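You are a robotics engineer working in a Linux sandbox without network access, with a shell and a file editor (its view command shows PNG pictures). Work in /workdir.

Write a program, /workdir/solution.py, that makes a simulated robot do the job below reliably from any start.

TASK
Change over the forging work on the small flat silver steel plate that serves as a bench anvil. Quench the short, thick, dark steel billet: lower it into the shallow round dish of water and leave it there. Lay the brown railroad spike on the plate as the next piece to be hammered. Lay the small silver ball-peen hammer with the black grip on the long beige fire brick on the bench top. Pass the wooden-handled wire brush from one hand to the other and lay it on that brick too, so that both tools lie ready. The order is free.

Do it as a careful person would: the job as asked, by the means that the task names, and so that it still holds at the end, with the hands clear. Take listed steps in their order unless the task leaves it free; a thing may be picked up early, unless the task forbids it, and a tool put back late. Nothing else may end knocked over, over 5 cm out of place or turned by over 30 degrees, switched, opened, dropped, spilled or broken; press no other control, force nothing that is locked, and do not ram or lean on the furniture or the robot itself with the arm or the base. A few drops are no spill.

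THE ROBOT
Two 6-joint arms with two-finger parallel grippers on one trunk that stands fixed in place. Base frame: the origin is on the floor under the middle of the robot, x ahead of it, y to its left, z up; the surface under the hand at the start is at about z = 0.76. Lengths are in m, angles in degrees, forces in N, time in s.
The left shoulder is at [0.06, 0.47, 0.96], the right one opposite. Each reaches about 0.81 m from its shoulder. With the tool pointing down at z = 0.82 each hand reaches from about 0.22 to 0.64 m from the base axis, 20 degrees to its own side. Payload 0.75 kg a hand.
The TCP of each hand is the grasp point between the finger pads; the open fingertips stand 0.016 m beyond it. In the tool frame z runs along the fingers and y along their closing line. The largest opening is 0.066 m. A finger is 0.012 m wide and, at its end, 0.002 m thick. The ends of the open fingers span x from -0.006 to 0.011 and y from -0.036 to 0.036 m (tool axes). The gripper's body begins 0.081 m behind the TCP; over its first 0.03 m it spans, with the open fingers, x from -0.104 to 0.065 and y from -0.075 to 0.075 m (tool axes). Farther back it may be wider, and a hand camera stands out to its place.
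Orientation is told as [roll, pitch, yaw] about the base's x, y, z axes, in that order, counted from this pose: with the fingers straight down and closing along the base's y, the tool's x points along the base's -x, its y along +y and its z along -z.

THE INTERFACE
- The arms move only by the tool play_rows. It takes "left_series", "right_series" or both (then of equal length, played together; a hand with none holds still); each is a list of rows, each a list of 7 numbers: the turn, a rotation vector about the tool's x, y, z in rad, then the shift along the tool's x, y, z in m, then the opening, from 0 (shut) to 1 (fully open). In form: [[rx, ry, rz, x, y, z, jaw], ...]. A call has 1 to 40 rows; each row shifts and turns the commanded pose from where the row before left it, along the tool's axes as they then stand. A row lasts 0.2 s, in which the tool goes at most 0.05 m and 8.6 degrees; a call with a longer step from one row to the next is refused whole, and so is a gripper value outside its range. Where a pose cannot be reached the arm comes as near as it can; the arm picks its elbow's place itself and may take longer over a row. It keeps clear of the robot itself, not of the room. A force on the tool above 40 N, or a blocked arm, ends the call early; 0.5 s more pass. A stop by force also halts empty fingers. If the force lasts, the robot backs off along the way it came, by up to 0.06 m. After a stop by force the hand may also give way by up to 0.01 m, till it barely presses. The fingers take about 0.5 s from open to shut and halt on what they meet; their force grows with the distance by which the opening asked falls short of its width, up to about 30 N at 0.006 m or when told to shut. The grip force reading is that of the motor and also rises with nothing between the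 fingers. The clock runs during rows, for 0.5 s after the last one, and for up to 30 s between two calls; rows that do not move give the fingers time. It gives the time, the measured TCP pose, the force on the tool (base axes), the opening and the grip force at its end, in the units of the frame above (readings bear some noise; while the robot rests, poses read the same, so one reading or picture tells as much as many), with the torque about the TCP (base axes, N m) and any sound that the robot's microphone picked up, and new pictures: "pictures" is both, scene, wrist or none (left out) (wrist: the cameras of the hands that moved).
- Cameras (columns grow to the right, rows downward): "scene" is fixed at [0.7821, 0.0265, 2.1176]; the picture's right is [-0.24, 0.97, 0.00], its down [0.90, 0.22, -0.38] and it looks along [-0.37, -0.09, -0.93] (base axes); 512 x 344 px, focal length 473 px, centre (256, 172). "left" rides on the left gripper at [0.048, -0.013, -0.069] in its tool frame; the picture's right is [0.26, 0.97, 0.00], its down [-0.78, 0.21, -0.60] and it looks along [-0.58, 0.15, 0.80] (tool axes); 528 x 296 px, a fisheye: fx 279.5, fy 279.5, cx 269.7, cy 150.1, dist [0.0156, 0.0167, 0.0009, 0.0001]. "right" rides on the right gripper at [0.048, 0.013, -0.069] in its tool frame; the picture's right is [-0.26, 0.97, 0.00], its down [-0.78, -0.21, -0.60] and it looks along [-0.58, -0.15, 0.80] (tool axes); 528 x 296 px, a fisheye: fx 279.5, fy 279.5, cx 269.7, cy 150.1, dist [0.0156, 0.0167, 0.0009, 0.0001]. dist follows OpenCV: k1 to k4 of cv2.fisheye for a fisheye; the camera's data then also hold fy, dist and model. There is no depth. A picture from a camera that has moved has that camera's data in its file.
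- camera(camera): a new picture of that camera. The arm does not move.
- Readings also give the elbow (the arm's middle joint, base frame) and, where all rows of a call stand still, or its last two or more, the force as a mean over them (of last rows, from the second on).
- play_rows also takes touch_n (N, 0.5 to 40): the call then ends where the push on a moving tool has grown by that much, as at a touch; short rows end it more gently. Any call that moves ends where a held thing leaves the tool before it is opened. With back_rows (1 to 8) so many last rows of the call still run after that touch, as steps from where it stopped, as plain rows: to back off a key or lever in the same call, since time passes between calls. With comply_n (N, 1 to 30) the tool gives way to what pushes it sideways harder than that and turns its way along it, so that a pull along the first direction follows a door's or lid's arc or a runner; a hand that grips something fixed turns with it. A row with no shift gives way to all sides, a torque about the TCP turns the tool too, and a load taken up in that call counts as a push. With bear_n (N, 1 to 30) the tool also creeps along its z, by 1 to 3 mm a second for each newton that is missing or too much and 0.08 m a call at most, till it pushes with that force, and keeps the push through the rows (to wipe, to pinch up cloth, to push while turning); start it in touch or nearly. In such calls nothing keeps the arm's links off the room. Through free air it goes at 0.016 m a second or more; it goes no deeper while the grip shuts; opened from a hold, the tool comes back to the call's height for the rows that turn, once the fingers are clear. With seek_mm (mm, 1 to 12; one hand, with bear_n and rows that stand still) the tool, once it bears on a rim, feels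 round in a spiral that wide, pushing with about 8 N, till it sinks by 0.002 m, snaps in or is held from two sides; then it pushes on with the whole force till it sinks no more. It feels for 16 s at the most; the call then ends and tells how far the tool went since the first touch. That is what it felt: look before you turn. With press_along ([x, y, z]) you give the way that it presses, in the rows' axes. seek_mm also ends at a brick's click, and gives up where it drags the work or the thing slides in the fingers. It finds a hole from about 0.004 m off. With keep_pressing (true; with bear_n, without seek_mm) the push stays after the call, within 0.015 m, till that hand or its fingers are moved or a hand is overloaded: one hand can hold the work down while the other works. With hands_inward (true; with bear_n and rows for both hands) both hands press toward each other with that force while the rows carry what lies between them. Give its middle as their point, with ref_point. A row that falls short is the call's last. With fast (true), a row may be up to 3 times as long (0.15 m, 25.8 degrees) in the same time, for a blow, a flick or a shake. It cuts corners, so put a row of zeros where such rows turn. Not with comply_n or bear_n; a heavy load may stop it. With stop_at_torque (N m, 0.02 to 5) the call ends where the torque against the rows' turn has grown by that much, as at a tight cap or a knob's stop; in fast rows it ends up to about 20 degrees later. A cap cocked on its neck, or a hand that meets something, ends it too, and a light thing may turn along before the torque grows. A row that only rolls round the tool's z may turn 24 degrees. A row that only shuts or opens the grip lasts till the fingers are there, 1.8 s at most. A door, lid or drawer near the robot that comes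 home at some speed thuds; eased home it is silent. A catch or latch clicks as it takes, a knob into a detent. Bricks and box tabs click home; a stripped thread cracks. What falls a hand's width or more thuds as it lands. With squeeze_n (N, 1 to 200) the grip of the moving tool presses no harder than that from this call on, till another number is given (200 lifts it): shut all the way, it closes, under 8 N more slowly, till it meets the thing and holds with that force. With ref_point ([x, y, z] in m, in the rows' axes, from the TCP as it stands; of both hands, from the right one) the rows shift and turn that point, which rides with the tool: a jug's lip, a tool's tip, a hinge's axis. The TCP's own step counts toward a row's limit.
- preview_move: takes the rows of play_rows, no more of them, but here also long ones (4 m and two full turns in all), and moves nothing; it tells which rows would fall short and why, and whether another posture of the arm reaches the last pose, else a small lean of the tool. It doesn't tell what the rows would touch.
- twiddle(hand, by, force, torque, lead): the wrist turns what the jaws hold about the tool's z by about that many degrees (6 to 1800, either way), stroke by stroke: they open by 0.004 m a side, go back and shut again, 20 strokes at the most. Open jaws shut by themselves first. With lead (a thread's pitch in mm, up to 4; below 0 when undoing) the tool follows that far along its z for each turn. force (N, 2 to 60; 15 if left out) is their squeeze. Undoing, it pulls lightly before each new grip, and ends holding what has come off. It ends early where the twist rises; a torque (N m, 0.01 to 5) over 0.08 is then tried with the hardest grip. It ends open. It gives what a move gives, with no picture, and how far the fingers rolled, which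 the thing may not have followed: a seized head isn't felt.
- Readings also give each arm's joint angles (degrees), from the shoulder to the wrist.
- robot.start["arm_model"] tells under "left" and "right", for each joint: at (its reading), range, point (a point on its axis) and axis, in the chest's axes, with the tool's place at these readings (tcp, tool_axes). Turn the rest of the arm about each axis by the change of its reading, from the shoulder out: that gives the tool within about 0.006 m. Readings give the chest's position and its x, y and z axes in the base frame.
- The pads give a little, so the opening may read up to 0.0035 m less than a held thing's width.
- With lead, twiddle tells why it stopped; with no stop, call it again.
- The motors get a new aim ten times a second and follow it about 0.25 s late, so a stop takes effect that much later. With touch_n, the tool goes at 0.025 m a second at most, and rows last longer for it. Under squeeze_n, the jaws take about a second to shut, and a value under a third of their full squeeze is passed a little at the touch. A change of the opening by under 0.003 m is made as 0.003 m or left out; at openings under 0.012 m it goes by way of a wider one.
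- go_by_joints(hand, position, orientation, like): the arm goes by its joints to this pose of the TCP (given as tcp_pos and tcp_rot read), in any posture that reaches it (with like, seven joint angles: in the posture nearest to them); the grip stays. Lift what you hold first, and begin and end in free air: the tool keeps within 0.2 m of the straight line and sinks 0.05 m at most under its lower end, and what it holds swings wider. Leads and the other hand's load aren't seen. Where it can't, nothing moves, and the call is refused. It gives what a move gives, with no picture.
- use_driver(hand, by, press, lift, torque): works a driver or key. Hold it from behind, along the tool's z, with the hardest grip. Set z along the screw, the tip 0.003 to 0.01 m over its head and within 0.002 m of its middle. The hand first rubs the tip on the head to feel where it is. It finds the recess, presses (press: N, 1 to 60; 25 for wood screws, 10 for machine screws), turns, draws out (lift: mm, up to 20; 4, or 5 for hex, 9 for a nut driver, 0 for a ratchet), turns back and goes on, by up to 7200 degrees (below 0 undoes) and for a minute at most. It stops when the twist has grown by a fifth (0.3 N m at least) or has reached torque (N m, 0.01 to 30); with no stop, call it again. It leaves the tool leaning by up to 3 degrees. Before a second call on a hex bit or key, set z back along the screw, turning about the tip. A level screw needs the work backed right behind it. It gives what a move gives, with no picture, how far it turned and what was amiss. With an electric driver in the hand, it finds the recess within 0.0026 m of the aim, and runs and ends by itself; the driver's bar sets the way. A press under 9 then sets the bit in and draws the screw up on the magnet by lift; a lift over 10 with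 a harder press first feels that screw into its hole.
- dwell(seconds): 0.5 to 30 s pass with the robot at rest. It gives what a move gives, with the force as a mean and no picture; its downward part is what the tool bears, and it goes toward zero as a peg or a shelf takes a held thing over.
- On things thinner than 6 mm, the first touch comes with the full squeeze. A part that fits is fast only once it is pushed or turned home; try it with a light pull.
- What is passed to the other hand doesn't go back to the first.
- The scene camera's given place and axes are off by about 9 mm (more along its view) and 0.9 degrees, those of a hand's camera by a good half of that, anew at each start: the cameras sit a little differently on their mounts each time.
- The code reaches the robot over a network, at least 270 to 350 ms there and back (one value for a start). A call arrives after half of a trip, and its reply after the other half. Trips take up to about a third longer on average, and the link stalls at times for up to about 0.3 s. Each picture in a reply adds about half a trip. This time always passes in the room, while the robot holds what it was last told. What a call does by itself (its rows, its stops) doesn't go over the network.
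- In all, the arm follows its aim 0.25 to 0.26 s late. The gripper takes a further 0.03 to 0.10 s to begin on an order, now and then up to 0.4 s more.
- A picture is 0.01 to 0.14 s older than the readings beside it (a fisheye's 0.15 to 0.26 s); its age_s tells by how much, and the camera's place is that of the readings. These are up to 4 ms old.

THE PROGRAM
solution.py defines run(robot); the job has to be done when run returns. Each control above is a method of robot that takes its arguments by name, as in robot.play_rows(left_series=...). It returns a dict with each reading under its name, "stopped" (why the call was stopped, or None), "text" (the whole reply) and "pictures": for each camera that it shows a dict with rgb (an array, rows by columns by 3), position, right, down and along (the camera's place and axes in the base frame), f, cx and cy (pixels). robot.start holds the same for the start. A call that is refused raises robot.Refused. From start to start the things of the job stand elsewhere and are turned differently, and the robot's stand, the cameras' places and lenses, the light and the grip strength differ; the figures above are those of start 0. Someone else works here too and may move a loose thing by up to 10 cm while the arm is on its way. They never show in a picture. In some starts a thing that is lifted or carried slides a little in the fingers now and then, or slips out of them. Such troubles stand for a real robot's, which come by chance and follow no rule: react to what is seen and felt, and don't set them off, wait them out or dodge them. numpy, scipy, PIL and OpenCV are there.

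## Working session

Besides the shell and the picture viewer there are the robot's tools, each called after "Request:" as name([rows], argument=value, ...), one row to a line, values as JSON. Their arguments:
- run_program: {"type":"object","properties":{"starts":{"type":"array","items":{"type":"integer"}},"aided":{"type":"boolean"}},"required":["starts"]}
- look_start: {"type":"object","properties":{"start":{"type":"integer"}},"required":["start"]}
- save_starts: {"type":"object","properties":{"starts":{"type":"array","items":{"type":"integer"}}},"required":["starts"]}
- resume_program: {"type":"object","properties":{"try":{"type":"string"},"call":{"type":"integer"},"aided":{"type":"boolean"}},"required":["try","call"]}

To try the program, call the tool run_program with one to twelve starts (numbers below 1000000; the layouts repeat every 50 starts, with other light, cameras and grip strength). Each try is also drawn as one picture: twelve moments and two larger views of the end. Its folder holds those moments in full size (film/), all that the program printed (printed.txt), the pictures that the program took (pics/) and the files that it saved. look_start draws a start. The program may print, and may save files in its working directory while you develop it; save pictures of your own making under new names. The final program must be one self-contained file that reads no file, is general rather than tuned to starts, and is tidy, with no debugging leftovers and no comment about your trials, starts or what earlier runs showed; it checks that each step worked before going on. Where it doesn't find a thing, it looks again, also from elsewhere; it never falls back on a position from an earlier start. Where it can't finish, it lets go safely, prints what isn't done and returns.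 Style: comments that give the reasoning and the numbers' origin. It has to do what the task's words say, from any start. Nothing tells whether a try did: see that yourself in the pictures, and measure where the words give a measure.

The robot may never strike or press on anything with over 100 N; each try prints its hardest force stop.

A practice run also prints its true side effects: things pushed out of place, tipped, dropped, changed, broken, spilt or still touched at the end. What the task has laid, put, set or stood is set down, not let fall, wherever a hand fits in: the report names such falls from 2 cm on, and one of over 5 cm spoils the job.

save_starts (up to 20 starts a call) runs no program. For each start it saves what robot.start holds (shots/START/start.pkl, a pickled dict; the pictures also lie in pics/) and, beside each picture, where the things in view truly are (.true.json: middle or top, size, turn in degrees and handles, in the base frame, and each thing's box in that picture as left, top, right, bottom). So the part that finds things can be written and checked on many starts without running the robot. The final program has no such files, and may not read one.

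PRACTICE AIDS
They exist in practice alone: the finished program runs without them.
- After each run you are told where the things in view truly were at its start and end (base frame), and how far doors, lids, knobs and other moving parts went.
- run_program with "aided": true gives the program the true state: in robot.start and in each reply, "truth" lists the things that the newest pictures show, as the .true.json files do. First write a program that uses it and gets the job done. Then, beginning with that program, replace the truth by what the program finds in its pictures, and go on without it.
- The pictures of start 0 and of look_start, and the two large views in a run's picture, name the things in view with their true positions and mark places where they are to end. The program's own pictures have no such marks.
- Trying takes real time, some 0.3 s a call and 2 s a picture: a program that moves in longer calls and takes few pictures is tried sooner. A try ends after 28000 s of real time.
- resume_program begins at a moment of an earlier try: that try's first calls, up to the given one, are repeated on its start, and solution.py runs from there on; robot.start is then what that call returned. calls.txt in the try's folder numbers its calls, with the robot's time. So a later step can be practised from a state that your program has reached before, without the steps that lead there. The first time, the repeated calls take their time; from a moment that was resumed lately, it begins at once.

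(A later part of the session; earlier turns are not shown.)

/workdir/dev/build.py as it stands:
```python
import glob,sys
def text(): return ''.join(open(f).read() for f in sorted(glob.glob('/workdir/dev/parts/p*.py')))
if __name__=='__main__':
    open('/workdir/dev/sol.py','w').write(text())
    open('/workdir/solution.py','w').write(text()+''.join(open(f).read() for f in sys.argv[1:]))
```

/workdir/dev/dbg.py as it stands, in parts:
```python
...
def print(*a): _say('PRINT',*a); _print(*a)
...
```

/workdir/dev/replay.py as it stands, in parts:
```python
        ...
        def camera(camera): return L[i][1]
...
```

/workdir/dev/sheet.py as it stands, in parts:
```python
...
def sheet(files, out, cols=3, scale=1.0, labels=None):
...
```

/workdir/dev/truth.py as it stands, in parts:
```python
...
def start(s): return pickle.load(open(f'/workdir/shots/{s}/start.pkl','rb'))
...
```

```bash
cd /workdir && sed -n 1330,1625p solution.py
```

```text
            arm.move(target, GENTLE)

    def park(self, arm):
        if np.linalg.norm((arm.goal - arm.rest_pose)[:3]) > 0.02:
            self.travel(arm, arm.rest_pose, FULL_OPEN)

    # ---- looking

    def look_from(self, arm, point, yaw, distance):
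        """The hand camera's picture of a point, as a list; empty if the arm can't get a view of it."""
        self.park(self.cell.other(arm))
        pose = self.plan.viewpoint(arm, point, yaw, distance)
        if pose is None:
            return []
        self.travel(arm, pose, FULL_OPEN)
        return self.cell.views(arm.hand)

    def calibrate(self, arm):
        """Three views of the things from different sides give the arm's joint offsets."""
        if arm not in self.calibrated and self.map.shapes:
            spots = np.array([self.map[name][:3] for name in self.map.shapes])
            own = spots[np.argsort(np.linalg.norm(spots - arm.chain.shoulder, axis=1))[:4]]
            point = (own.mean(0) + spots.mean(0)) / 2
            for swing in (-45, 0, 45):
                self.cell.refine(self.look_from(arm, point, arm.chain.bearing(point) + swing * DEG, 0.34))
            self.calibrated.add(arm)

    def look_for(self, name, spot):
        """Look for a thing round a spot with the nearer hand's camera; tells whether it was found."""
        arm, point = self.left if spot[1] > 0 else self.right, np.r_[spot[:2], BENCH_Z]
        self.calibrate(arm)
        views = self.look_from(arm, point, arm.chain.bearing(point), 0.3)
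        found = bool(views) and self.cell.search(name, views, point[:2] + square(SHIFT))
        self.cell.refine(views)
        return found

    def survey(self):
        """With the hands out of the way, find everything; what is missing is looked for from close by."""
        self.cell.take_stock(self.cell.views("scene"))
        for name in sorted(self.cell.expected - set(self.map.shapes)):
            if not self.look_for(name, self.map[name]):
                self.cell.expected.remove(name)

    def find(self, name):
        """Make sure of a thing: if the survey hasn't shown it, comb the bench outward from where it last was."""
        if name not in self.map.shapes:
            spots = sorted(product((0.33, 0.56), (0.36, 0.12, -0.12, -0.36)),
                           key=lambda spot: np.linalg.norm(spot - self.map[name][:2]))
            if not any(self.look_for(name, spot) for spot in spots):
                raise Trouble(f"the {name} isn't to be seen")
        elif name in self.laid | self.cell.fallen:
            # From afar a thing that was laid well can seem amiss, and one on its side can seem upright.
            self.look_for(name, self.map[name])

    # ---- taking

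    def direct_way(self, name, pose):
        """The best way to take a thing that lies at a pose on to its goal."""
        if name == "brush" and not self.passed:
            return self.plan.best_pass(name, pose, self.left)
        arms = [self.right] if name == "brush" else self.cell.arms
        return self.plan.best_pick(name, pose, arms, self.plan.goal_places(name, self.map.shapes[name]))

    def choose(self, name):
        """How to take a thing, and to which places on the bench if it isn't to go straight to its goal."""
        shape, pose, holder = self.map.shapes[name], self.map[name], GOALS[name]
        way = self.direct_way(name, pose)
        if way is NO_WAY or (way.cost > DETOUR and name not in self.relayed):
            arms = [self.right] if name == "brush" and self.passed else self.cell.arms
            worker = min(arms, key=lambda arm: np.linalg.norm(self.map[holder][:3] - arm.chain.shoulder))
            worker = self.left if name == "brush" and not self.passed else worker
            places = self.plan.free_places(name, shape, worker.chain.shoulder * [1, 0.6, 1] + [0.3, 0, 0], worker)
            relay = self.plan.best_pick(name, pose, arms, places)
            if relay is not NO_WAY:
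                after = self.direct_way(name, relay.place)
                if after is NO_WAY:  # the goal itself is the trouble: what lies on it has to be laid anew
                    self.laid -= {other for other in GOALS if GOALS[other] == holder}
                in_the_way = way is NO_WAY and self.cell.beneath(shape, pose) != "bench"
                if in_the_way or DETOUR + relay.cost + after.cost < way.cost:
                    return relay, places
        if way is NO_WAY:
            raise Trouble(f"no way was found to take the {name} to the {holder}")
        return way, None

    def approach(self, name, way, excused):
        """Bring the open fingers to just above a thing; gives the look that didn't show it in place, if any."""
        shape, pose, (_, arm, grip, room, _) = self.map.shapes[name], self.map[name], way
        middle = to_base(pose, np.array([grip[0] / 2, 0, shape.top]))
        views = self.look_from(arm, middle, pose[3] + grip[3], 0.14 + 0.85 * shape.radius)
        if views and not self.cell.still_there(name, views) and "whole" not in excused:
            return "whole"
        self.cell.refine(views)
        # Line up with the fingertips 5 mm over the thing; going on down, the arm's lag stays the same.
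        above = compose(self.map[name], grip) + pose_at(z=shape.top - shape.tips + 5 * MM)
        self.travel(arm, above, shape.width + 2 * room)
        arm.settle(2 * MM)
        if "last" not in excused and not self.cell.still_there(name, self.cell.views(arm.hand)):
            return "last"
        return None

    def pick(self, name):
        """Take a thing; gives the arm that holds it and the places that it was taken for.

        If it doesn't show where it is expected, it is sought anew. If it hasn't moved after all, that
        look was spoilt by the hand's shadow or by glare, and doesn't count the next time.
        """
        excused = set()
        for _ in range(5):
            way, places = self.choose(name)
            self.calibrate(way.arm)
            planned = self.map[name]
            amiss = self.approach(name, way, excused)
            if not amiss:
                self.grasp(way.arm, name, way.grip)
                return way.arm, places
            self.park(way.arm)
            self.survey()
            self.find(name)
            excused = excused | {amiss} if self.cell.has_stayed(name, planned) else set()
        raise Trouble(f"the {name} doesn't lie still")

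    def grasp(self, arm, name, grip):
        shape, pose = self.map.shapes[name], self.map[name]
        self.laid.discard(name)
        arm.engaged = True
        arm.move(compose(pose, grip), CREEP)
        arm.settle(4 * MM)  # a smaller miss may be the fingertips on the bench, which mustn't press
        if arm.pose()[2] > arm.goal[2] + 6 * MM:
            raise Trouble(f"the fingers don't get round the {name}")
        arm.set_jaws(0)
        # The width tells best whether a thing lies on its side.
        shape = next((lying for lying in (shape, *SHAPES[name]) if lying.fits(arm.width())), None)
        if shape is None:
            raise Trouble(f"the fingers haven't closed on the {name}")
        # The pads have centred and squared the thing; the rest of the grip is as the hand got to it.
        reached = relative(pose, arm.pose())
        arm.load = Load(name, shape, pose_at(reached[0], 0, reached[2], grip[3], *reached[4:]))
        self.cell.forget(name)
        self.cell.expected.discard(name)
        self.relayed.discard(name)

    def draw_in(self, arm):
        """Lift a load slanting away from the bench's front edge, as far as there is room: no load belongs over it."""
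        (name, shape, _), pose = arm.load, arm.load_pose()
        inward = min(BENCH_X + 0.09 - pose[0], self.plan.gap(shape.footprint(pose), [name]))
        if inward > 10 * MM:
            arm.move(arm.goal + pose_at(x=inward, z=0.03), GENTLE)

    # ---- passing on and setting down

    def bring(self, arm, places):
        """Carry the load to above the best of the places; gives that place."""
        place = self.plan.best_place(arm, arm.load, arm.load_pose(), places)[1]
        if place is None:
            raise Trouble(f"there is no place for the {arm.load.name} within reach")
        self.travel(arm, compose(place, arm.load.grip) + pose_at(z=0.02), descend=False)
        return place

    def set_down(self, arm, place, floor, highest=0.018):
        """Let go only once the load is felt to rest, and at about the height of that floor."""
        load, hand = arm.load, compose(place, arm.load.grip)
        arm.move(hand + pose_at(z=0.02), GENTLE)
        arm.settle(2.5 * MM)
        if not -0.025 < arm.land(hand[2]) < highest:
            raise Trouble(f"the {load.name} doesn't come to rest on the {floor}")
        pose = arm.load_pose()
        self.cell.note(load.name, load.shape, pose_at(*pose[:2], BENCH_Z + FLOORS[floor], pose[3]))
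        arm.withdraw()

    def deliver(self, arm):
        """Lay the load on its goal, which may be moved while the hand is on its way."""
        name, shape, _ = arm.load
        holder, second_look = GOALS[name], False
        for _ in range(4):
            planned = self.map[holder]
            place = self.bring(arm, self.plan.goal_places(name, shape))
            views = self.cell.views(arm.hand, "scene")
            if self.cell.still_there(holder, views) or second_look:
                self.cell.refine(views)
                self.set_down(arm, compose(self.map[holder], relative(planned, place)), holder)
                self.laid.add(name)
                return
            self.travel(arm, self.plan.stand_off(arm, planned[:3]), descend=False)
            self.cell.take_stock(self.cell.views("scene"))
            if holder not in self.map.shapes:
                break
            second_look = self.cell.has_stayed(holder, planned)
        raise Trouble(f"the {holder} isn't where it was")

    def hand_over(self, giver):
        """Pass the brush in the air: the giver lets go only once the taker's fingers are felt to hold it."""
        name, shape, held = giver.load
        _, taker, grip, room, place = self.plan.best_handover(giver, giver.load, giver.load_pose())
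        if taker is None:
            raise Trouble(f"there is no place to pass the {name} at")
        self.travel(giver, compose(place, held))
        giver.settle(3 * MM)
        self.travel(taker, compose(compose(giver.load_pose(), grip), pose_at(z=0.11)))
        taker.opening, taker.engaged = min(shape.width + 2 * room, FULL_OPEN), True
        for height, step in ((0.03, GENTLE), (0, CREEP)):
            taker.move(compose(giver.load_pose(), grip) + pose_at(z=height), step)
            taker.settle(2 * MM)
        taker.set_jaws(0)
        if not shape.fits(taker.width()):
            raise Trouble("the second hand hasn't closed on the brush")
        reached = relative(giver.load_pose(), taker.pose())
        taker.load, giver.load = Load(name, shape, pose_at(reached[0], 0, reached[2], grip[3], *reached[4:])), None
        giver.set_jaws(shape.width + 2 * room)
        self.passed = True
        giver.move(compose(giver.goal, pose_at(z=0.09)), GENTLE)
        giver.engaged = False
        self.park(giver)

    def transfer(self, name):
        if name == "brush":
            self.calibrate(self.right)
        arm, places = self.pick(name)
        if name == "brush":  # the others are heavy: they would be dragged, and they don't bounce
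            self.draw_in(arm)
        if places:
            self.set_down(arm, self.bring(arm, places), "bench")
            self.relayed.add(name)
        elif name == "brush" and not self.passed:
            self.hand_over(arm)
            self.deliver(self.right)
        else:
            self.deliver(arm)

    def clear_hands(self):
        """Empty hands rise, a load left over from trouble is set down on the bare bench, and both arms park."""
        for arm in sorted(self.cell.arms, key=lambda arm: bool(arm.load)):
            if arm.load:
                places = self.plan.free_places(arm.load.name, arm.load.shape, arm.pose(), arm)
                self.set_down(arm, self.bring(arm, places), "bench", highest=np.inf)
            elif arm.engaged:
                arm.withdraw()
            self.park(arm)

    # ---- the whole

    def in_place(self, name):
        """Whether a thing was set down on its goal and is seen to lie well within it."""
        if name not in self.laid or name not in self.map.shapes:
            return False
        shape, pose = self.map.shapes[name], self.map[name]
        points = shape.footprint(pose)[:, :3] if name == "billet" else [pose[:3], shape.centre(pose)]
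        return self.cell.depth_in(GOALS[name], points) > 6 * MM

    def next_step(self, tries):
        things = self.cell.things()
        plate_taken = "billet" in things and self.cell.beneath(*things["billet"]) == "plate"
        steps = [name for name in GOALS if not self.in_place(name) and tries[name] < TRIES
                 and not (name == "spike" and plate_taken)]
        # After two tries the others have their turn, in case one of them is in the way.
        return min(steps, key=lambda name: tries[name] // 2, default=None)

    def let_go(self):
        """At the very end: a load that has found no place is lowered where it is, and the hands go clear."""
        for arm in self.cell.arms:
            with suppress(Trouble, self.cell.robot.Refused):
                if arm.load:
                    arm.land(arm.pose()[2] + BENCH_Z - arm.load_pose()[2])
            with suppress(Trouble, self.cell.robot.Refused):
                if arm.load or arm.engaged:
                    arm.withdraw()
                self.park(arm)

    def run(self):
        """Look, do the next open step, and look again, till all is seen in place or the tries are spent."""
        tries = dict.fromkeys(GOALS, 0)
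        for _ in range(TRIES * len(GOALS) + 5):
            try:
                self.clear_hands()
                self.survey()
                name = self.next_step(tries)
                if name is None:
                    break
                tries[name] += 1
                self.find(GOALS[name])
                self.find(name)
                if not self.in_place(name):
                    self.transfer(name)
            except (Trouble, self.cell.robot.Refused) as trouble:
                print(f"Trouble: {trouble}.")
        self.let_go()
        for name in GOALS:
            if not self.in_place(name):
                print(f"Not done: the {name} isn't seen to lie on the {GOALS[name]}.")


def run(robot):
    Job(robot).run()
```

```bash
cd /workdir/runs/028_start203; sed -n 25,80p calls.txt | tr '\n' ';'; echo; ls pics | grep png | sed -n 1,60p | tr '\n' ' '; echo; cat /workdir/dev/dbg.py; cat /workdir/dev/sheet.py; cat /workdir/dev/tr.sh; cat /workdir/dev/t_calls.py
```

```text
25 55.0 s play_rows;26 56.7 s play_rows;27 58.3 s play_rows;28 60.8 s play_rows;29 63.2 s play_rows;30 68.8 s play_rows;31 69.2 s camera;32 76.0 s play_rows;33 76.3 s camera;34 80.0 s play_rows;35 80.3 s camera;36 83.6 s play_rows;37 83.9 s camera;38 88.4 s play_rows;39 88.8 s camera;40 91.8 s play_rows;41 93.5 s play_rows;42 95.0 s play_rows;43 96.4 s play_rows;44 97.9 s play_rows;45 98.3 s camera;46 100.8 s play_rows;47 102.5 s play_rows;48 104.4 s play_rows;49 106.6 s play_rows;50 108.6 s play_rows;51 110.2 s play_rows;52 112.7 s play_rows;53 116.3 s play_rows;54 116.7 s camera;55 122.7 s play_rows;56 123.0 s camera;57 131.4 s play_rows;58 131.7 s camera;59 135.0 s play_rows;60 136.6 s play_rows;61 138.1 s play_rows;62 138.4 s camera;63 141.2 s play_rows;64 142.9 s play_rows;65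 147.2 s play_rows;66 148.9 s play_rows;67 151.5 s play_rows;68 153.3 s play_rows;69 155.8 s play_rows;70 159.2 s play_rows;71 159.6 s camera;72 163.1 s play_rows;73 163.4 s camera;74 168.1 s play_rows;75 168.5 s camera;76 170.7 s play_rows;77 172.3 s play_rows;78 173.8 s play_rows;79 174.1 s camera;80 176.5 s play_rows;
000_left.png 000_right.png 000_scene.png 004_scene.png 007_right.png 009_right.png 012_right.png 014_right.png 019_right.png 027_right.png 028_scene.png 040_scene.png 043_left.png 045_left.png 048_left.png 050_left.png 058_left.png 070_scene.png 072_left.png 076_left.png 080_left.png 092_scene.png 094_left.png 097_left.png 101_left.png 108_left.png 109_scene.png 121_scene.png 124_left.png 128_left.png 135_left.png 136_scene.png 149_scene.png 151_left.png 154_left.png 157_right.png 161_left.png 163_left.png 167_right.png 169_right.png 172_right.png 174_scene.png 176_left.png 178_left.png 182_right.png 185_left.png 188_left.png 191_right.png 193_right.png 196_right.png 198_scene.png 200_left.png 202_left.png 206_right.png 209_left.png 211_left.png 215_right.png 217_right.png 219_right.png 222_scene.png 


import pickle as _pk, time as _time, traceback as _tb
np.set_printoptions(suppress=True, linewidth=220, precision=1)
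_N={'brick':'large fire brick','dish':'flux dish','plate':'steel plate','billet':'steel billet','brush':'wire brush','spike':'railroad spike','hammer':'ball-peen hammer'}
_S={}
def _p(P): return None if P is None else '['+' '.join(f'{v:.0f}' for v in np.r_[P[:3]*1000,np.degrees(P[3:])])+']'
def _f(a):
    if isinstance(a,Arm): return a.hand
    if isinstance(a,np.ndarray) and a.shape==(6,): return _p(a)
    if isinstance(a,(float,np.floating)): return f'{a:.3g}'
    if isinstance(a,Load): return f'Load({a.name},{_p(a.grip)})'
    if isinstance(a,Way): return f'Way({a.cost:.1f},{_f(a.arm)},{_p(a.grip)},{_p(a.place)})'
    if isinstance(a,View): return a.name
    if isinstance(a,Shape): return 'shape%d'%[k for v in SHAPES.values() for k,s in enumerate(v) if s is a][0]
    if isinstance(a,(list,tuple)): return '('+','.join(map(_f,a))+')' if len(a)<8 else f'<{len(a)}>'
    return str(a)[:40].replace('\n','')
def _say(*a): _S['trace'].append(f"{len(_S['log'])-1:3d} t{_S['log'][-1][1].get('t',0):.0f} "+' '.join(map(str,a)))
def _trace(cls,name,before=False):
    fn=getattr(cls,name)
    def w(self,*a,**k):
        if before: _say('>',name,*map(_f,a))
        r=fn(self,*a,**k)
        if not before: _say(' ',name,*map(_f,a),'->',_f(r))
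        return r
    setattr(cls,name,w)
for _n in ('survey','transfer','grasp','deliver','hand_over','look_for','set_down'): _trace(Job,_n,True)
for _c,_n in ((Planner,'best_pick'),(Planner,'best_pass'),(Job,'choose'),(Arm,'land'),(Planner,'stand_off')): _trace(_c,_n)
_st=Cell.still_there; _sw=sweep
def sweep(*a): r=_sw(*a); _S['sw0']=_S.get('sw'); _S['sw']=r; return r
def _still(self,name,views):
    k=self.map[name]; r=_st(self,name,views); f,p=_S['sw0']; g,q=_S['sw']; sh=self.share_shown(views,self.map.shapes[name],p)
    _S['still'].append((name,[v.name for v in views],f,g,sh,r))
    if not r or f/max(sh,.01)<CONVINCING[name]*.7: _say('  still',name,_f(views),r,f'found {f:.2f} rival {g:.2f} share {sh:.2f}',_p(k),_p(q))
    return r
Cell.still_there=_still
_se=Cell.search
def _search(self,name,views,area):
    r=_se(self,name,views,area); _say('  search',name,_f(views),r,*((_f(self.map.shapes[name]),_p(self.map[name])) if r else ()),'last %.2f'%_S['sw'][0]); return r
Cell.search=_search
class _Proxy:
    def __init__(s,robot): s.r=robot; s.start=robot.start; s.Refused=robot.Refused
    def __getattr__(s,n):
        fn=getattr(s.r,n)
        def w(**k):
            r=fn(**k); j=_S.get('job'); q={**r,'args':k}
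            if j and r.get('pictures'): q['state']=(j.map.x.copy(),{n:_f(v) for n,v in j.map.shapes.items()},{a.hand:a.load and (a.load.name,a.load.grip) for a in j.cell.arms})
            if j: q['goal']={a.hand:a.goal.copy() for a in j.cell.arms}
            _S['log'].append((n,q))
            if r.get('stopped') and 'as was asked' not in r['stopped']: _say('STOP',r['stopped'])
            for key in r:
                if 'reach' in key: _say('SHORT',key[:6],r[key])
                if 'sound' in key or 'heard' in key: _say('SOUND',r[key])
            if j and r.get('truth'):
                for a in j.cell.arms:
                    for t in r['truth']:
                        if a.load and t['name']==_N[a.load.name]:
                            P=a.load_pose(); _say('    held',a.hand,a.load.name,_p(P),'true',t['centre'],t['yaw'],t['tilt'],t['foot_top_z'],'w',a.width())
            return r
        return w
_print=print
def print(*a): _say('PRINT',*a); _print(*a)
def run(robot):
    _S.update(log=[('start',robot.start)],trace=[],still=[]); t0=_time.time()
    try:
        _S['job']=j=Job(_Proxy(robot)); j.run()
    except Exception: _say(_tb.format_exc()); raise
    finally:
        import resource; _say('cpu',round(_time.process_time()),'wall',round(_time.time()-t0),'MB',resource.getrusage(resource.RUSAGE_SELF).ru_maxrss//1024)
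        _pk.dump(_S['log'],open('log.pkl','wb')); _pk.dump(_S['still'],open('still.pkl','wb')); open('trace.txt','w').write('\n'.join(_S['trace'])+'\n')
import sys, cv2, numpy as np
def sheet(files, out, cols=3, scale=1.0, labels=None):
    ims=[]
    for i,f in enumerate(files):
        im=cv2.imread(f) if isinstance(f,str) else f
        im=cv2.resize(im,None,fx=scale,fy=scale,interpolation=cv2.INTER_CUBIC)
        cv2.putText(im,str(labels[i] if labels else i),(5,18),0,0.6,(0,255,255),2)
        ims.append(im)
    h=max(i.shape[0] for i in ims); w=max(i.shape[1] for i in ims)
    rows=(len(ims)+cols-1)//cols
    S=np.zeros((rows*h,cols*w,3),np.uint8)
    for k,im in enumerate(ims):
        S[k//cols*h:k//cols*h+im.shape[0],k%cols*w:k%cols*w+im.shape[1]]=im
    cv2.imwrite(out,S)
if __name__=='__main__':
    sheet([f'shots/{i}/pics/000_scene.png' for i in range(12)],'dev/s0.png',labels=list(range(12)))
#!/bin/bash
# tr.sh RUN from-pattern n : compact trace
awk -v p="$2" '$0~p{f=1} f' ../runs/$1/trace.txt | grep -v "best_pick\|best_pass\|    held\|> survey" | sed 's/(the readings are from.*//; s/; the commanded.*//' | cut -c1-170 | head -${3:-20}
from replay import *
import sys
L=pickle.load(open('../runs/'+sys.argv[1]+'/log.pkl','rb')); h=sys.argv[2]; a,b=int(sys.argv[3]),int(sys.argv[4])
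k=max(i for i in range(b+1) if L[i][1].get('state') is not None)
c=cell_at(L,k)
np.set_printoptions(suppress=True,precision=1,linewidth=200)
for i in range(a,b+1):
    q=L[i][1]
    if L[i][0]!='play_rows' or h+'_series' not in q['args']: continue
    P=c.map.hand_pose(q,h); G=q['goal'][h]
    rows=np.array(q['args'][h+'_series'])
    T=[(t['centre'],t['yaw'],t['tilt'],t['foot_top_z']) for t in q.get('truth',[]) if len(sys.argv)>5 and sys.argv[5] in t['name']]
    print(i,'P',np.round(P[:3]*1000),np.round(P[3:]/DEG),'miss',(G-P)[:3]*1000,'F',q[h+'_wrist_force'],'w',q[h+'_grip_width'],q[h+'_grasp_force'],'rows',len(rows),*T,(q.get('stopped') or '')[:60])
```

```bash
cd /workdir/dev && python3 -c "
from sheet import sheet
d='../runs/028_start203/'
fs=['pics/040_scene.png','pics/050_left.png','pics/058_left.png','pics/070_scene.png','pics/072_left.png','pics/076_left.png','pics/080_left.png','pics/092_scene.png']
import glob
print(sorted(glob.glob(d+'film/*')))
sheet([d+f for f in fs],'s.png',cols=3,labels=[f[5:-4] for f in fs])
"
```

```text
['../runs/028_start203/film/00_0s.png', '../runs/028_start203/film/01_38s.png', '../runs/028_start203/film/02_69s.png', '../runs/028_start203/film/03_107s.png', '../runs/028_start203/film/04_147s.png', '../runs/028_start203/film/05_198s.png', '../runs/028_start203/film/06_238s.png', '../runs/028_start203/film/07_326s.png', '../runs/028_start203/film/08_435s.png', '../runs/028_start203/film/09_519s.png', '../runs/028_start203/film/10_608s.png', '../runs/028_start203/film/11_654s.png']
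```

View /workdir/dev/s.png

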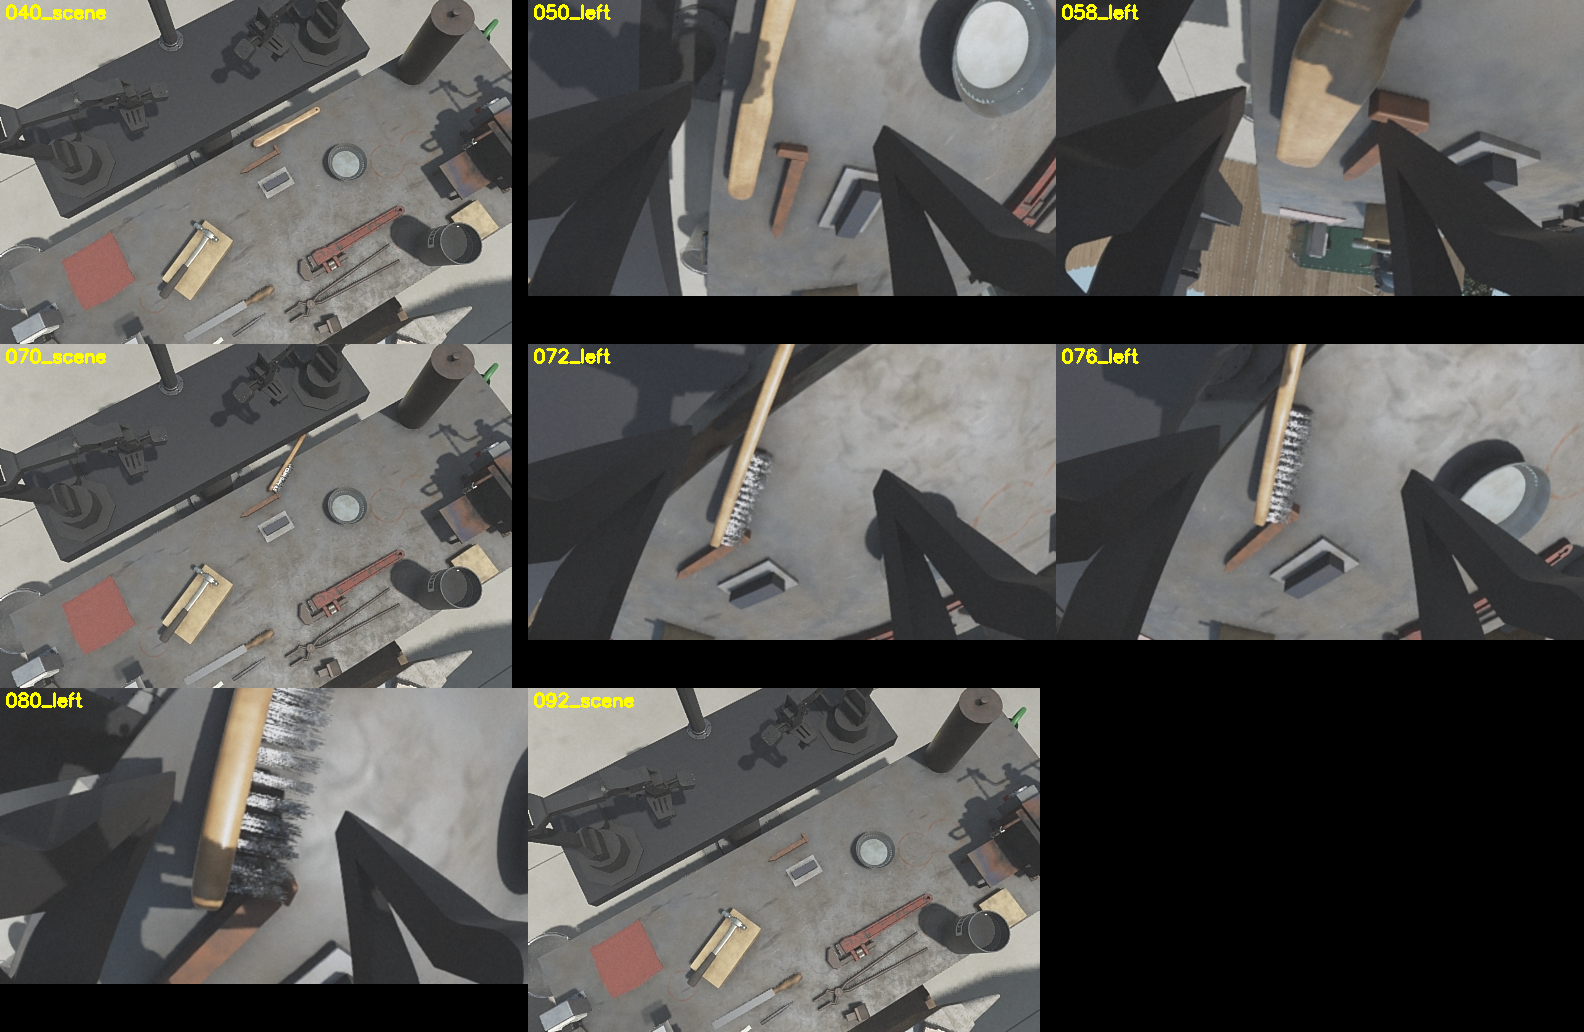

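```bash
cd /workdir/dev && python3 build.py dbg.py
```

```text
(no output)
```

Request:
run_program(starts=[203], aided=true)

```text
start 203: the program ran to its end; ended at 294 s after 141 calls; force stops 0; side effects: none; picture: runs/029_start203/film.png
truly, at the start (base frame, m): steel billet middle [0.42, 0.07, 0.779], turned -90.0 degrees; flux dish middle [0.485, 0.315, 0.781], turned -179.0 degrees; railroad spike middle [0.321, 0.059, 0.768], turned 91.0 degrees; steel plate middle [0.42, 0.07, 0.764], turned -90.0 degrees; ball-peen hammer middle [0.31, -0.244, 0.77], turned -90.0 degrees; large fire brick middle [0.52, -0.283, 0.792], turned -66.0 degrees; wire brush middle [0.27, 0.2, 0.78], turned -90.0 degrees; right bench drawer middle [0.378, -0.27, 0.644], slid to 0.0 (shut 0.0, open 0.33); pipe wrench middle [0.728, 0.215, 0.773], turned -90.0 degrees; steel lid middle [0.305, 0.725, 1.113], turned -90.0 degrees; oil quench can middle [0.305, 0.725, 0.93], turned -80.0 degrees
truly, at the end (base frame, m): flux dish middle [0.49, 0.312, 0.781], turned -179.0 degrees; railroad spike middle [0.418, 0.059, 0.776], turned 90.0 degrees; steel plate middle [0.42, 0.07, 0.764], turned -90.0 degrees; ball-peen hammer middle [0.507, -0.324, 0.833], turned -66.0 degrees; large fire brick middle [0.52, -0.283, 0.792], turned -66.0 degrees; wire brush middle [0.544, -0.25, 0.844], turned -65.0 degrees
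truly, parts that move: right bench drawer slides from 0 (shut) to 330 (open) mm: 0 at the start, 0 to 0 on the way, 0 at the end; wrench jaw slides from -12 (shut) to 30 (open) mm: -0 at the start, -0 to -0 on the way, -0 at the end; wrench nut turns from -1080 (shut) to 2700 (open) degrees: -0 at the start, -0 to -0 on the way, -0 at the end; left bench drawer slides from 0 (shut) to 330 (open) mm: 0 at the start, 0 to 0 on the way, 0 at the end; grinding wheel turns from 0 (shut) to 360 (open) degrees: 0 at the start, 0 to 0 on the way, 0 at the end; grinder switch turns from -22 (shut) to 22 (open) degrees: -22 at the start, -22 to -22 on the way, -22 at the end; box jaw tongs rein turns from -7 (shut) to 28 (open) degrees: -0.1 at the start, -0.1 to -0.1 on the way, -0.1 at the end; forge door turns from 0 (shut) to 100 (open) degrees: 0 at the start, 0 to 0 on the way, 0 at the end
```

```bash
cd /workdir && cat > solution.py <<'E'
def run(robot):
    for k in ('t','left_tcp_pos','left_tcp_rot','left_wrist_force','left_grip_width','left_grasp_force'): print(k, robot.start.get(k))
    for cam in ('scene','left'):
        r = robot.camera(camera=cam)
        for t in r.get('truth', []):
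            if t['name'] in ('wire brush','railroad spike'): print(cam, {k:v for k,v in t.items() if k not in ('box',)})
E
```

```text
(no output)
```

Request:
resume_program(try="028_start203", call=66, aided=true)

```text
start 203: the program ran to its end; ended at 150 s after 2 calls; force stops 0; side effects: brush is still touched; picture: runs/030_start203/film.png
truly, at the start (base frame, m): steel billet middle [0.42, 0.07, 0.779], turned -90.0 degrees; flux dish middle [0.485, 0.315, 0.781], turned -179.0 degrees; railroad spike middle [0.321, 0.059, 0.768], turned 91.0 degrees; steel plate middle [0.42, 0.07, 0.764], turned -90.0 degrees; ball-peen hammer middle [0.31, -0.244, 0.77], turned -90.0 degrees; large fire brick middle [0.52, -0.283, 0.792], turned -66.0 degrees; wire brush middle [0.27, 0.2, 0.78], turned -90.0 degrees; right bench drawer middle [0.378, -0.27, 0.644], slid to 0.0 (shut 0.0, open 0.33); pipe wrench middle [0.728, 0.215, 0.773], turned -90.0 degrees; steel lid middle [0.305, 0.725, 1.113], turned -90.0 degrees; oil quench can middle [0.305, 0.725, 0.93], turned -80.0 degrees
truly, at the end (base frame, m): steel billet middle [0.42, 0.07, 0.779], turned -90.0 degrees; flux dish middle [0.485, 0.315, 0.781], turned -179.0 degrees; railroad spike middle [0.321, 0.059, 0.768], turned 91.0 degrees; steel plate middle [0.42, 0.07, 0.764], turned -90.0 degrees; ball-peen hammer middle [0.505, -0.322, 0.833], turned -67.0 degrees; large fire brick middle [0.52, -0.283, 0.792], turned -66.0 degrees; wire brush middle [0.25, 0.223, 0.871], turned -61.0 degrees; pipe wrench middle [0.728, 0.215, 0.773], turned -90.0 degrees
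truly, parts that move: right bench drawer slides from 0 (shut) to 330 (open) mm: 0 at the start, 0 to 0 on the way, 0 at the end; wrench jaw slides from -12 (shut) to 30 (open) mm: -0 at the start, -0 to -0 on the way, -0 at the end; wrench nut turns from -1080 (shut) to 2700 (open) degrees: -0 at the start, -0 to -0 on the way, -0 at the end
t 148.9
left_tcp_pos [0.2934, 0.1497, 0.9192]
left_tcp_rot [-0.4, 21.1, -63.9]
left_wrist_force [1.4, -4.4, -7.7]
left_grip_width 0.0349
left_grasp_force 26.9
scene {'name': 'railroad spike', 'centre': [0.321, 0.059, 0.768], 'size': [0.162, 0.038, 0.016], 'yaw': 91.0, 'tilt': 0, 'foot_top_z': [0.76, 0.776]}
scene {'name': 'wire brush', 'centre': [0.25, 0.223, 0.871], 'size': [0.266, 0.03, 0.04], 'yaw': -61.0, 'tilt': 91, 'foot_top_z': [0.783, 0.958], 'handles': [[0.209, 0.271, 0.828]]}
left {'name': 'railroad spike', 'centre': [0.321, 0.059, 0.768], 'size': [0.162, 0.038, 0.016], 'yaw': 91.0, 'tilt': 0, 'foot_top_z': [0.76, 0.776]}
left {'name': 'wire brush', 'centre': [0.25, 0.223, 0.871], 'size': [0.266, 0.03, 0.04], 'yaw': -61.0, 'tilt': 91, 'foot_top_z': [0.783, 0.959], 'handles': [[0.209, 0.271, 0.828]]}
```

Request:
resume_program(try="028_start203", call=64, aided=true)

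```text
start 203: the program ran to its end; ended at 144 s after 2 calls; force stops 0; side effects: brush is still touched; brush was dropped, not set down; wire brush was let fall 5 cm into its place; picture: runs/031_start203/film.png
truly, at the start (base frame, m): steel billet middle [0.42, 0.07, 0.779], turned -90.0 degrees; flux dish middle [0.485, 0.315, 0.781], turned -179.0 degrees; railroad spike middle [0.321, 0.059, 0.768], turned 91.0 degrees; steel plate middle [0.42, 0.07, 0.764], turned -90.0 degrees; ball-peen hammer middle [0.31, -0.244, 0.77], turned -90.0 degrees; large fire brick middle [0.52, -0.283, 0.792], turned -66.0 degrees; wire brush middle [0.27, 0.2, 0.78], turned -90.0 degrees; right bench drawer middle [0.378, -0.27, 0.644], slid to 0.0 (shut 0.0, open 0.33); pipe wrench middle [0.728, 0.215, 0.773], turned -90.0 degrees; steel lid middle [0.305, 0.725, 1.113], turned -90.0 degrees; oil quench can middle [0.305, 0.725, 0.93], turned -80.0 degrees
truly, at the end (base frame, m): steel billet middle [0.42, 0.07, 0.779], turned -90.0 degrees; flux dish middle [0.485, 0.315, 0.781], turned -179.0 degrees; railroad spike middle [0.321, 0.059, 0.768], turned 91.0 degrees; steel plate middle [0.42, 0.07, 0.764], turned -90.0 degrees; ball-peen hammer middle [0.505, -0.322, 0.833], turned -67.0 degrees; large fire brick middle [0.52, -0.283, 0.792], turned -66.0 degrees; wire brush middle [0.246, 0.232, 0.773], turned -62.0 degrees; left bench drawer middle [0.378, 0.51, 0.644], slid to 0.0 (shut 0.0, open 0.33); pipe wrench middle [0.728, 0.215, 0.773], turned -90.0 degrees; right bench drawer middle [0.378, -0.27, 0.644], slid to 0.0 (shut 0.0, open 0.33)
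truly, parts that move: right bench drawer slides from 0 (shut) to 330 (open) mm: 0 at the start, 0 to 0 on the way, 0 at the end; wrench jaw slides from -12 (shut) to 30 (open) mm: -0 at the start, -0 to -0 on the way, -0 at the end; wrench nut turns from -1080 (shut) to 2700 (open) degrees: -0 at the start, -0 to -0 on the way, -0 at the end; left bench drawer slides from 0 (shut) to 330 (open) mm: 0 at the start, 0 to 0 on the way, 0 at the end
t 142.9
left_tcp_pos [0.2936, 0.149, 0.7832]
left_tcp_rot [-0.4, 20.8, -64.0]
left_wrist_force [-8.3, 11.4, 3.8]
left_grip_width 0.035
left_grasp_force 27.0
scene {'name': 'railroad spike', 'centre': [0.321, 0.059, 0.768], 'size': [0.162, 0.038, 0.016], 'yaw': 91.0, 'tilt': 0, 'foot_top_z': [0.76, 0.776]}
scene {'name': 'wire brush', 'centre': [0.246, 0.232, 0.773], 'size': [0.266, 0.03, 0.04], 'yaw': -62.0, 'tilt': 89, 'foot_top_z': [0.74, 0.806], 'handles': [[0.199, 0.292, 0.763]]}
left {'name': 'railroad spike', 'centre': [0.321, 0.059, 0.768], 'size': [0.162, 0.038, 0.016], 'yaw': 91.0, 'tilt': 0, 'foot_top_z': [0.76, 0.776]}
left {'name': 'wire brush', 'centre': [0.246, 0.232, 0.773], 'size': [0.266, 0.03, 0.04], 'yaw': -62.0, 'tilt': 89, 'foot_top_z': [0.74, 0.806], 'handles': [[0.199, 0.292, 0.763]]}
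```

```bash
cd /workdir/dev && ls ../runs/030_start203/pics && python3 -c "
from sheet import sheet
import glob
fs=sorted(glob.glob('../runs/030_start203/pics/*.png'))[-2:]+sorted(glob.glob('../runs/031_start203/pics/*.png'))[-2:]
sheet(fs,'s.png',cols=2,scale=1.5,labels=[f[8:] for f in fs])
"
```

```text
089_scene.json
089_scene.png
090_left.json
090_left.png
```

View /workdir/dev/s.png

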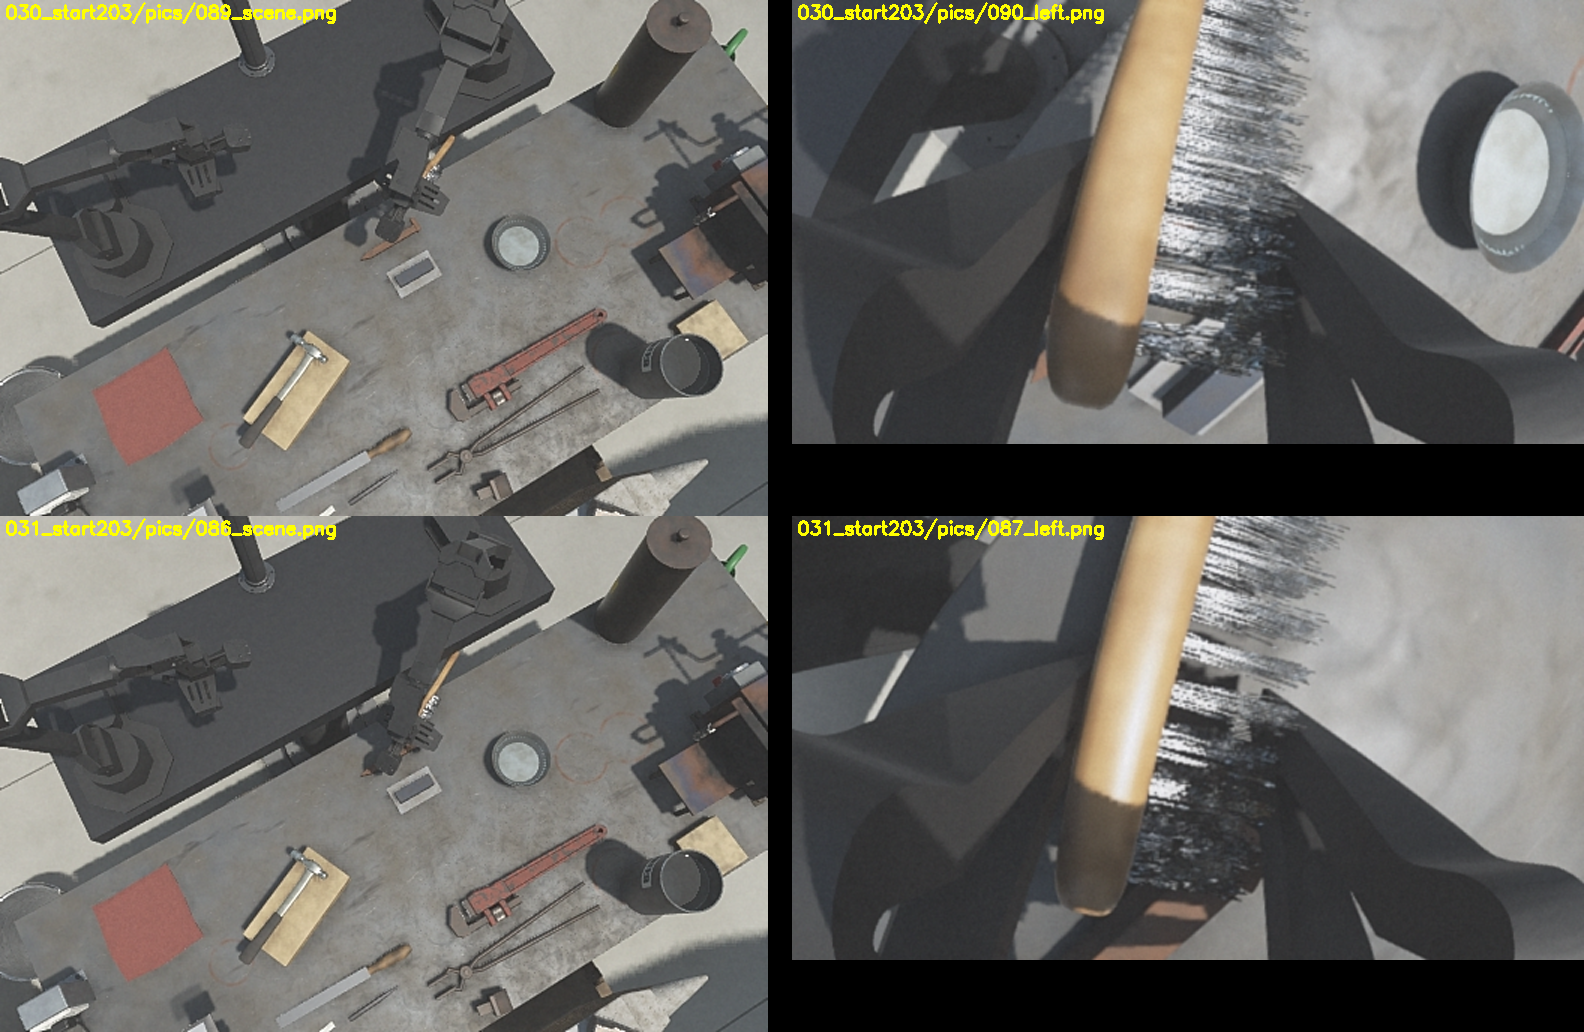

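```bash
cd /workdir/dev && python3 build.py && cat t_plan3.py common.py ed.py drop2.py drop3.py; ls ../shots | tr '\n' ' '; grep -l "slipped" ../runs/*/printed.txt | tr '\n' ' '
```

```text
from t_plan import *
def wr(a,P): q=np.degrees(a.solve(P)); return f'e{q[2]:.0f} w{q[4]:.0f} r{q[5]:.0f}'
def gs(g): return f'({g[0]*1000:.0f},{np.degrees(g[4]):.0f})'
var=int(sys.argv[1])
for s in map(int,sys.argv[2:]) if sys.argv[2:] else range(40):
    j=job(s); line=f'{s:2d}'; t0=time.time(); P=j.plan
    for n in GOALS:
        sh=SHAPES[n][var if n=='brush' else 0]; j.map.put(n,sh,j.map[n],LEVEL); line+=f' | {n[:3]}'
        for k in range(3):
            try: w,places=j.choose(n)
            except Trouble as e: line+=' NO WAY'; break
            line+=f' {w.cost:.1f} {w.arm.hand[0]}'
            if not places: break
            line+=f' RELAY({j.direct_way(n,j.map[n]).cost:.0f}) {f(w.place)[1:-9]}'; j.map.put(n,sh,w.place,LEVEL); j.relayed.add(n)
        p=w.place
        if n=='brush':
            h=P.best_handover(w.arm,Load(n,sh,w.grip),j.map[n]); c,p=P.best_place(j.right,Load(n,sh,h.grip),h.place,P.goal_places(n,sh)); rel=relative(j.map['brick'],p)
            line+=f' {gs(w.grip)} {wr(w.arm,compose(j.map[n],w.grip))} > {gs(h.grip)} lay {c:.1f} {wr(j.right,compose(p,h.grip))} v{rel[1]*1000:.0f} s{np.degrees(wrap(rel[3],np.pi)):.0f} t{np.degrees(np.abs(rel[4:]).max()):.0f}'
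        j.map.put(n,sh,pose_at(*p[:2],BENCH_Z+FLOORS[GOALS[n]],p[3]),LEVEL)
    print(line,round(time.time()-t0),flush=True)
import sys; sys.path.insert(0,'/workdir/dev')
import build; open('/workdir/dev/sol.py','w').write(build.text())
from sol import *
import pickle,glob,time
from truth import truth,start
from sheet import sheet
np.set_printoptions(legacy="1.25",precision=1,suppress=True,linewidth=220)
NAMES={'brick':'large fire brick','dish':'flux dish','plate':'steel plate','billet':'steel billet','brush':'wire brush','spike':'railroad spike','hammer':'ball-peen hammer'}
def tpose(T,n):
    if isinstance(T,list): T={t['name']:t for t in T}
    t=T.get(NAMES[n])
    if t is None: return None
    a=np.radians(t['yaw']); p=np.array(t['centre'][:2]); v=np.array([-np.sin(a),np.cos(a)])
    if n=='spike': p=p-0.0073*v
    if n=='hammer': p=p+0.0125*v; a+=np.pi
    return pose_at(*p,t['foot_top_z'][0] if n!='hammer' else t['centre'][2]-.01,a)
def load(d): return pickle.load(open(d+'/log.pkl','rb'))
def draw(view,fit):
    im=view.picture['rgb'][...,::-1].copy(); im=cv2.resize(im,None,fx=2,fy=2,interpolation=cv2.INTER_CUBIC)
    m=cv2.resize(view.clear,None,fx=2,fy=2)<.5; im[m]=im[m]//2+[40,0,0]
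    P=fit.edges(fit.y[None])[0][0]
    for p,vo,vi in zip(P,fit.votes,fit.visible):
        if vi: cv2.circle(im,(int(p[0]*2+1),int(p[1]*2+1)),1,(0,255,0) if vo>.3 else (0,0,255),-1)
    return im
def sub(p,a,b,n=1):
    p='/workdir/dev/'+p; s=open(p).read(); assert s.count(a)>=1,(p,a); assert n!=1 or s.count(a)==1,(p,a,s.count(a)); open(p,'w').write(s.replace(a,b))
def cut(p,a,b,new):
    p='/workdir/dev/'+p; s=open(p).read(); i=s.index(a); j=s.index(b,i) if b else len(s); open(p,'w').write(s[:i]+new+s[j:])
P1,P2,P3,P4,P5,P6,P7,P8=['parts/'+n+'.py' for n in 'p1_geometry p2_shapes p3_view p4_align p5_arm p6_cell p7_plan p8_job'.split()]

_mv=Arm.move
def _move(self,target,step=BRISK):
    if 'drops' not in _S:
        g=_S['rng']=np.random.default_rng(int(abs(_S['log'][0][1]['left_tcp_pos'][0])*1e6+abs(_S['log'][0][1]['right_tcp_pos'][1])*1e4+_S['log'][0][1]['pictures']['scene']['f']*100))
        _S['drops']={str(n):(str(g.choice(['lift','carry','carry'])),round(g.uniform(.15,1),2),'left') for n in ['brush']}
        _say('DROPS',_S['drops'])
    d=self.load and _S['drops'].get(self.load.name)
    if d and (self.load.name!='brush' or self.hand==d[2]):
        lateral=np.linalg.norm((target-self.goal)[:2])>.04
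        if lateral or d[0]=='lift':
            del _S['drops'][self.load.name]
            path=self.chain.path(self.goal,target,.005)
            _mv(self,path[int((d[1] if lateral else 1)*(len(path)-1))],step)
            _say('FORCED DROP',self.load.name,_p(self.load_pose()))
            self.set_jaws(self.width()+.008); self.set_jaws(0)
            _say('DROP DID NOT EMPTY THE HAND')
    return _mv(self,target,step)
Arm.move=_move

_mv=Arm.move
def _move(self,target,step=BRISK):
    if self.load and self.load.name=='brush' and 'dropped' not in _S and self.load_pose(target)[2]>BENCH_Z+.04:
        _S['dropped']=1
        path=self.chain.path(self.goal,target,.005)
        lateral=np.linalg.norm((target-self.goal)[:2])>.04
        _mv(self,path[int((.2 if lateral else 1)*(len(path)-1))],step)
        _say('FORCED DROP',self.load.name,_p(self.load_pose()))
        self.set_jaws(self.width()+.008); self.set_jaws(0)
        _say('DROP DID NOT EMPTY THE HAND')
    return _mv(self,target,step)
Arm.move=_move
_trace(Job,'draw_in',True)
0 1 10 11 12 13 14 15 16 17 18 19 2 20 21 22 23 24 25 26 27 28 29 3 30 31 32 33 34 35 36 37 38 39 4 5 6 7 8 9 ../runs/012_start4/printed.txt ../runs/016_start19/printed.txt ../runs/016_start31/printed.txt ../runs/016_start62/printed.txt ../runs/019_start60/printed.txt ../runs/020_start12/printed.txt ../runs/020_start30/printed.txt ../runs/020_start31/printed.txt ../runs/021_start0/printed.txt ../runs/021_start10/printed.txt ../runs/021_start11/printed.txt ../runs/021_start14/printed.txt ../runs/021_start18/printed.txt ../runs/021_start22/printed.txt ../runs/021_start24/printed.txt ../runs/021_start26/printed.txt ../runs/021_start28/printed.txt ../runs/021_start3/printed.txt ../runs/021_start33/printed.txt ../runs/021_start6/printed.txt ../runs/022_start50/printed.txt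 ../runs/022_start51/printed.txt ../runs/022_start52/printed.txt ../runs/022_start54/printed.txt ../runs/022_start55/printed.txt ../runs/022_start57/printed.txt ../runs/022_start58/printed.txt ../runs/022_start59/printed.txt ../runs/022_start62/printed.txt ../runs/022_start63/printed.txt ../runs/022_start65/printed.txt ../runs/022_start66/printed.txt ../runs/023_start51/printed.txt ../runs/023_start53/printed.txt ../runs/023_start56/printed.txt ../runs/023_start58/printed.txt ../runs/023_start60/printed.txt ../runs/023_start61/printed.txt ../runs/023_start62/printed.txt ../runs/023_start64/printed.txt ../runs/023_start67/printed.txt ../runs/023_start68/printed.txt ../runs/023_start70/printed.txt ../runs/023_start71/printed.txt ../runs/024_start51/printed.txt ../runs/024_start54/printed.txt ../runs/024_start56/printed.txt ../runs/024_start64/printed.txt ../runs/024_start69/printed.txt ../runs/024_start71/printed.txt ../runs/024_start72/printed.txt ../runs/024_start73/printed.txt ../runs/024_start74/printed.txt ../runs/024_start75/printed.txt ../runs/025_start71/printed.txt ../runs/025_start76/printed.txt ../runs/025_start77/printed.txt ../runs/025_start78/printed.txt ../runs/025_start79/printed.txt ../runs/025_start81/printed.txt ../runs/025_start82/printed.txt ../runs/025_start83/printed.txt ../runs/025_start84/printed.txt ../runs/025_start85/printed.txt ../runs/025_start86/printed.txt ../runs/025_start87/printed.txt ../runs/026_start103/printed.txt ../runs/026_start106/printed.txt ../runs/026_start110/printed.txt ../runs/026_start115/printed.txt ../runs/026_start116/printed.txt ../runs/026_start125/printed.txt ../runs/026_start131/printed.txt ../runs/026_start134/printed.txt ../runs/026_start136/printed.txt ../runs/026_start83/printed.txt ../runs/026_start85/printed.txt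 ../runs/026_start88/printed.txt ../runs/027_start137/printed.txt ../runs/028_start203/printed.txt 
```

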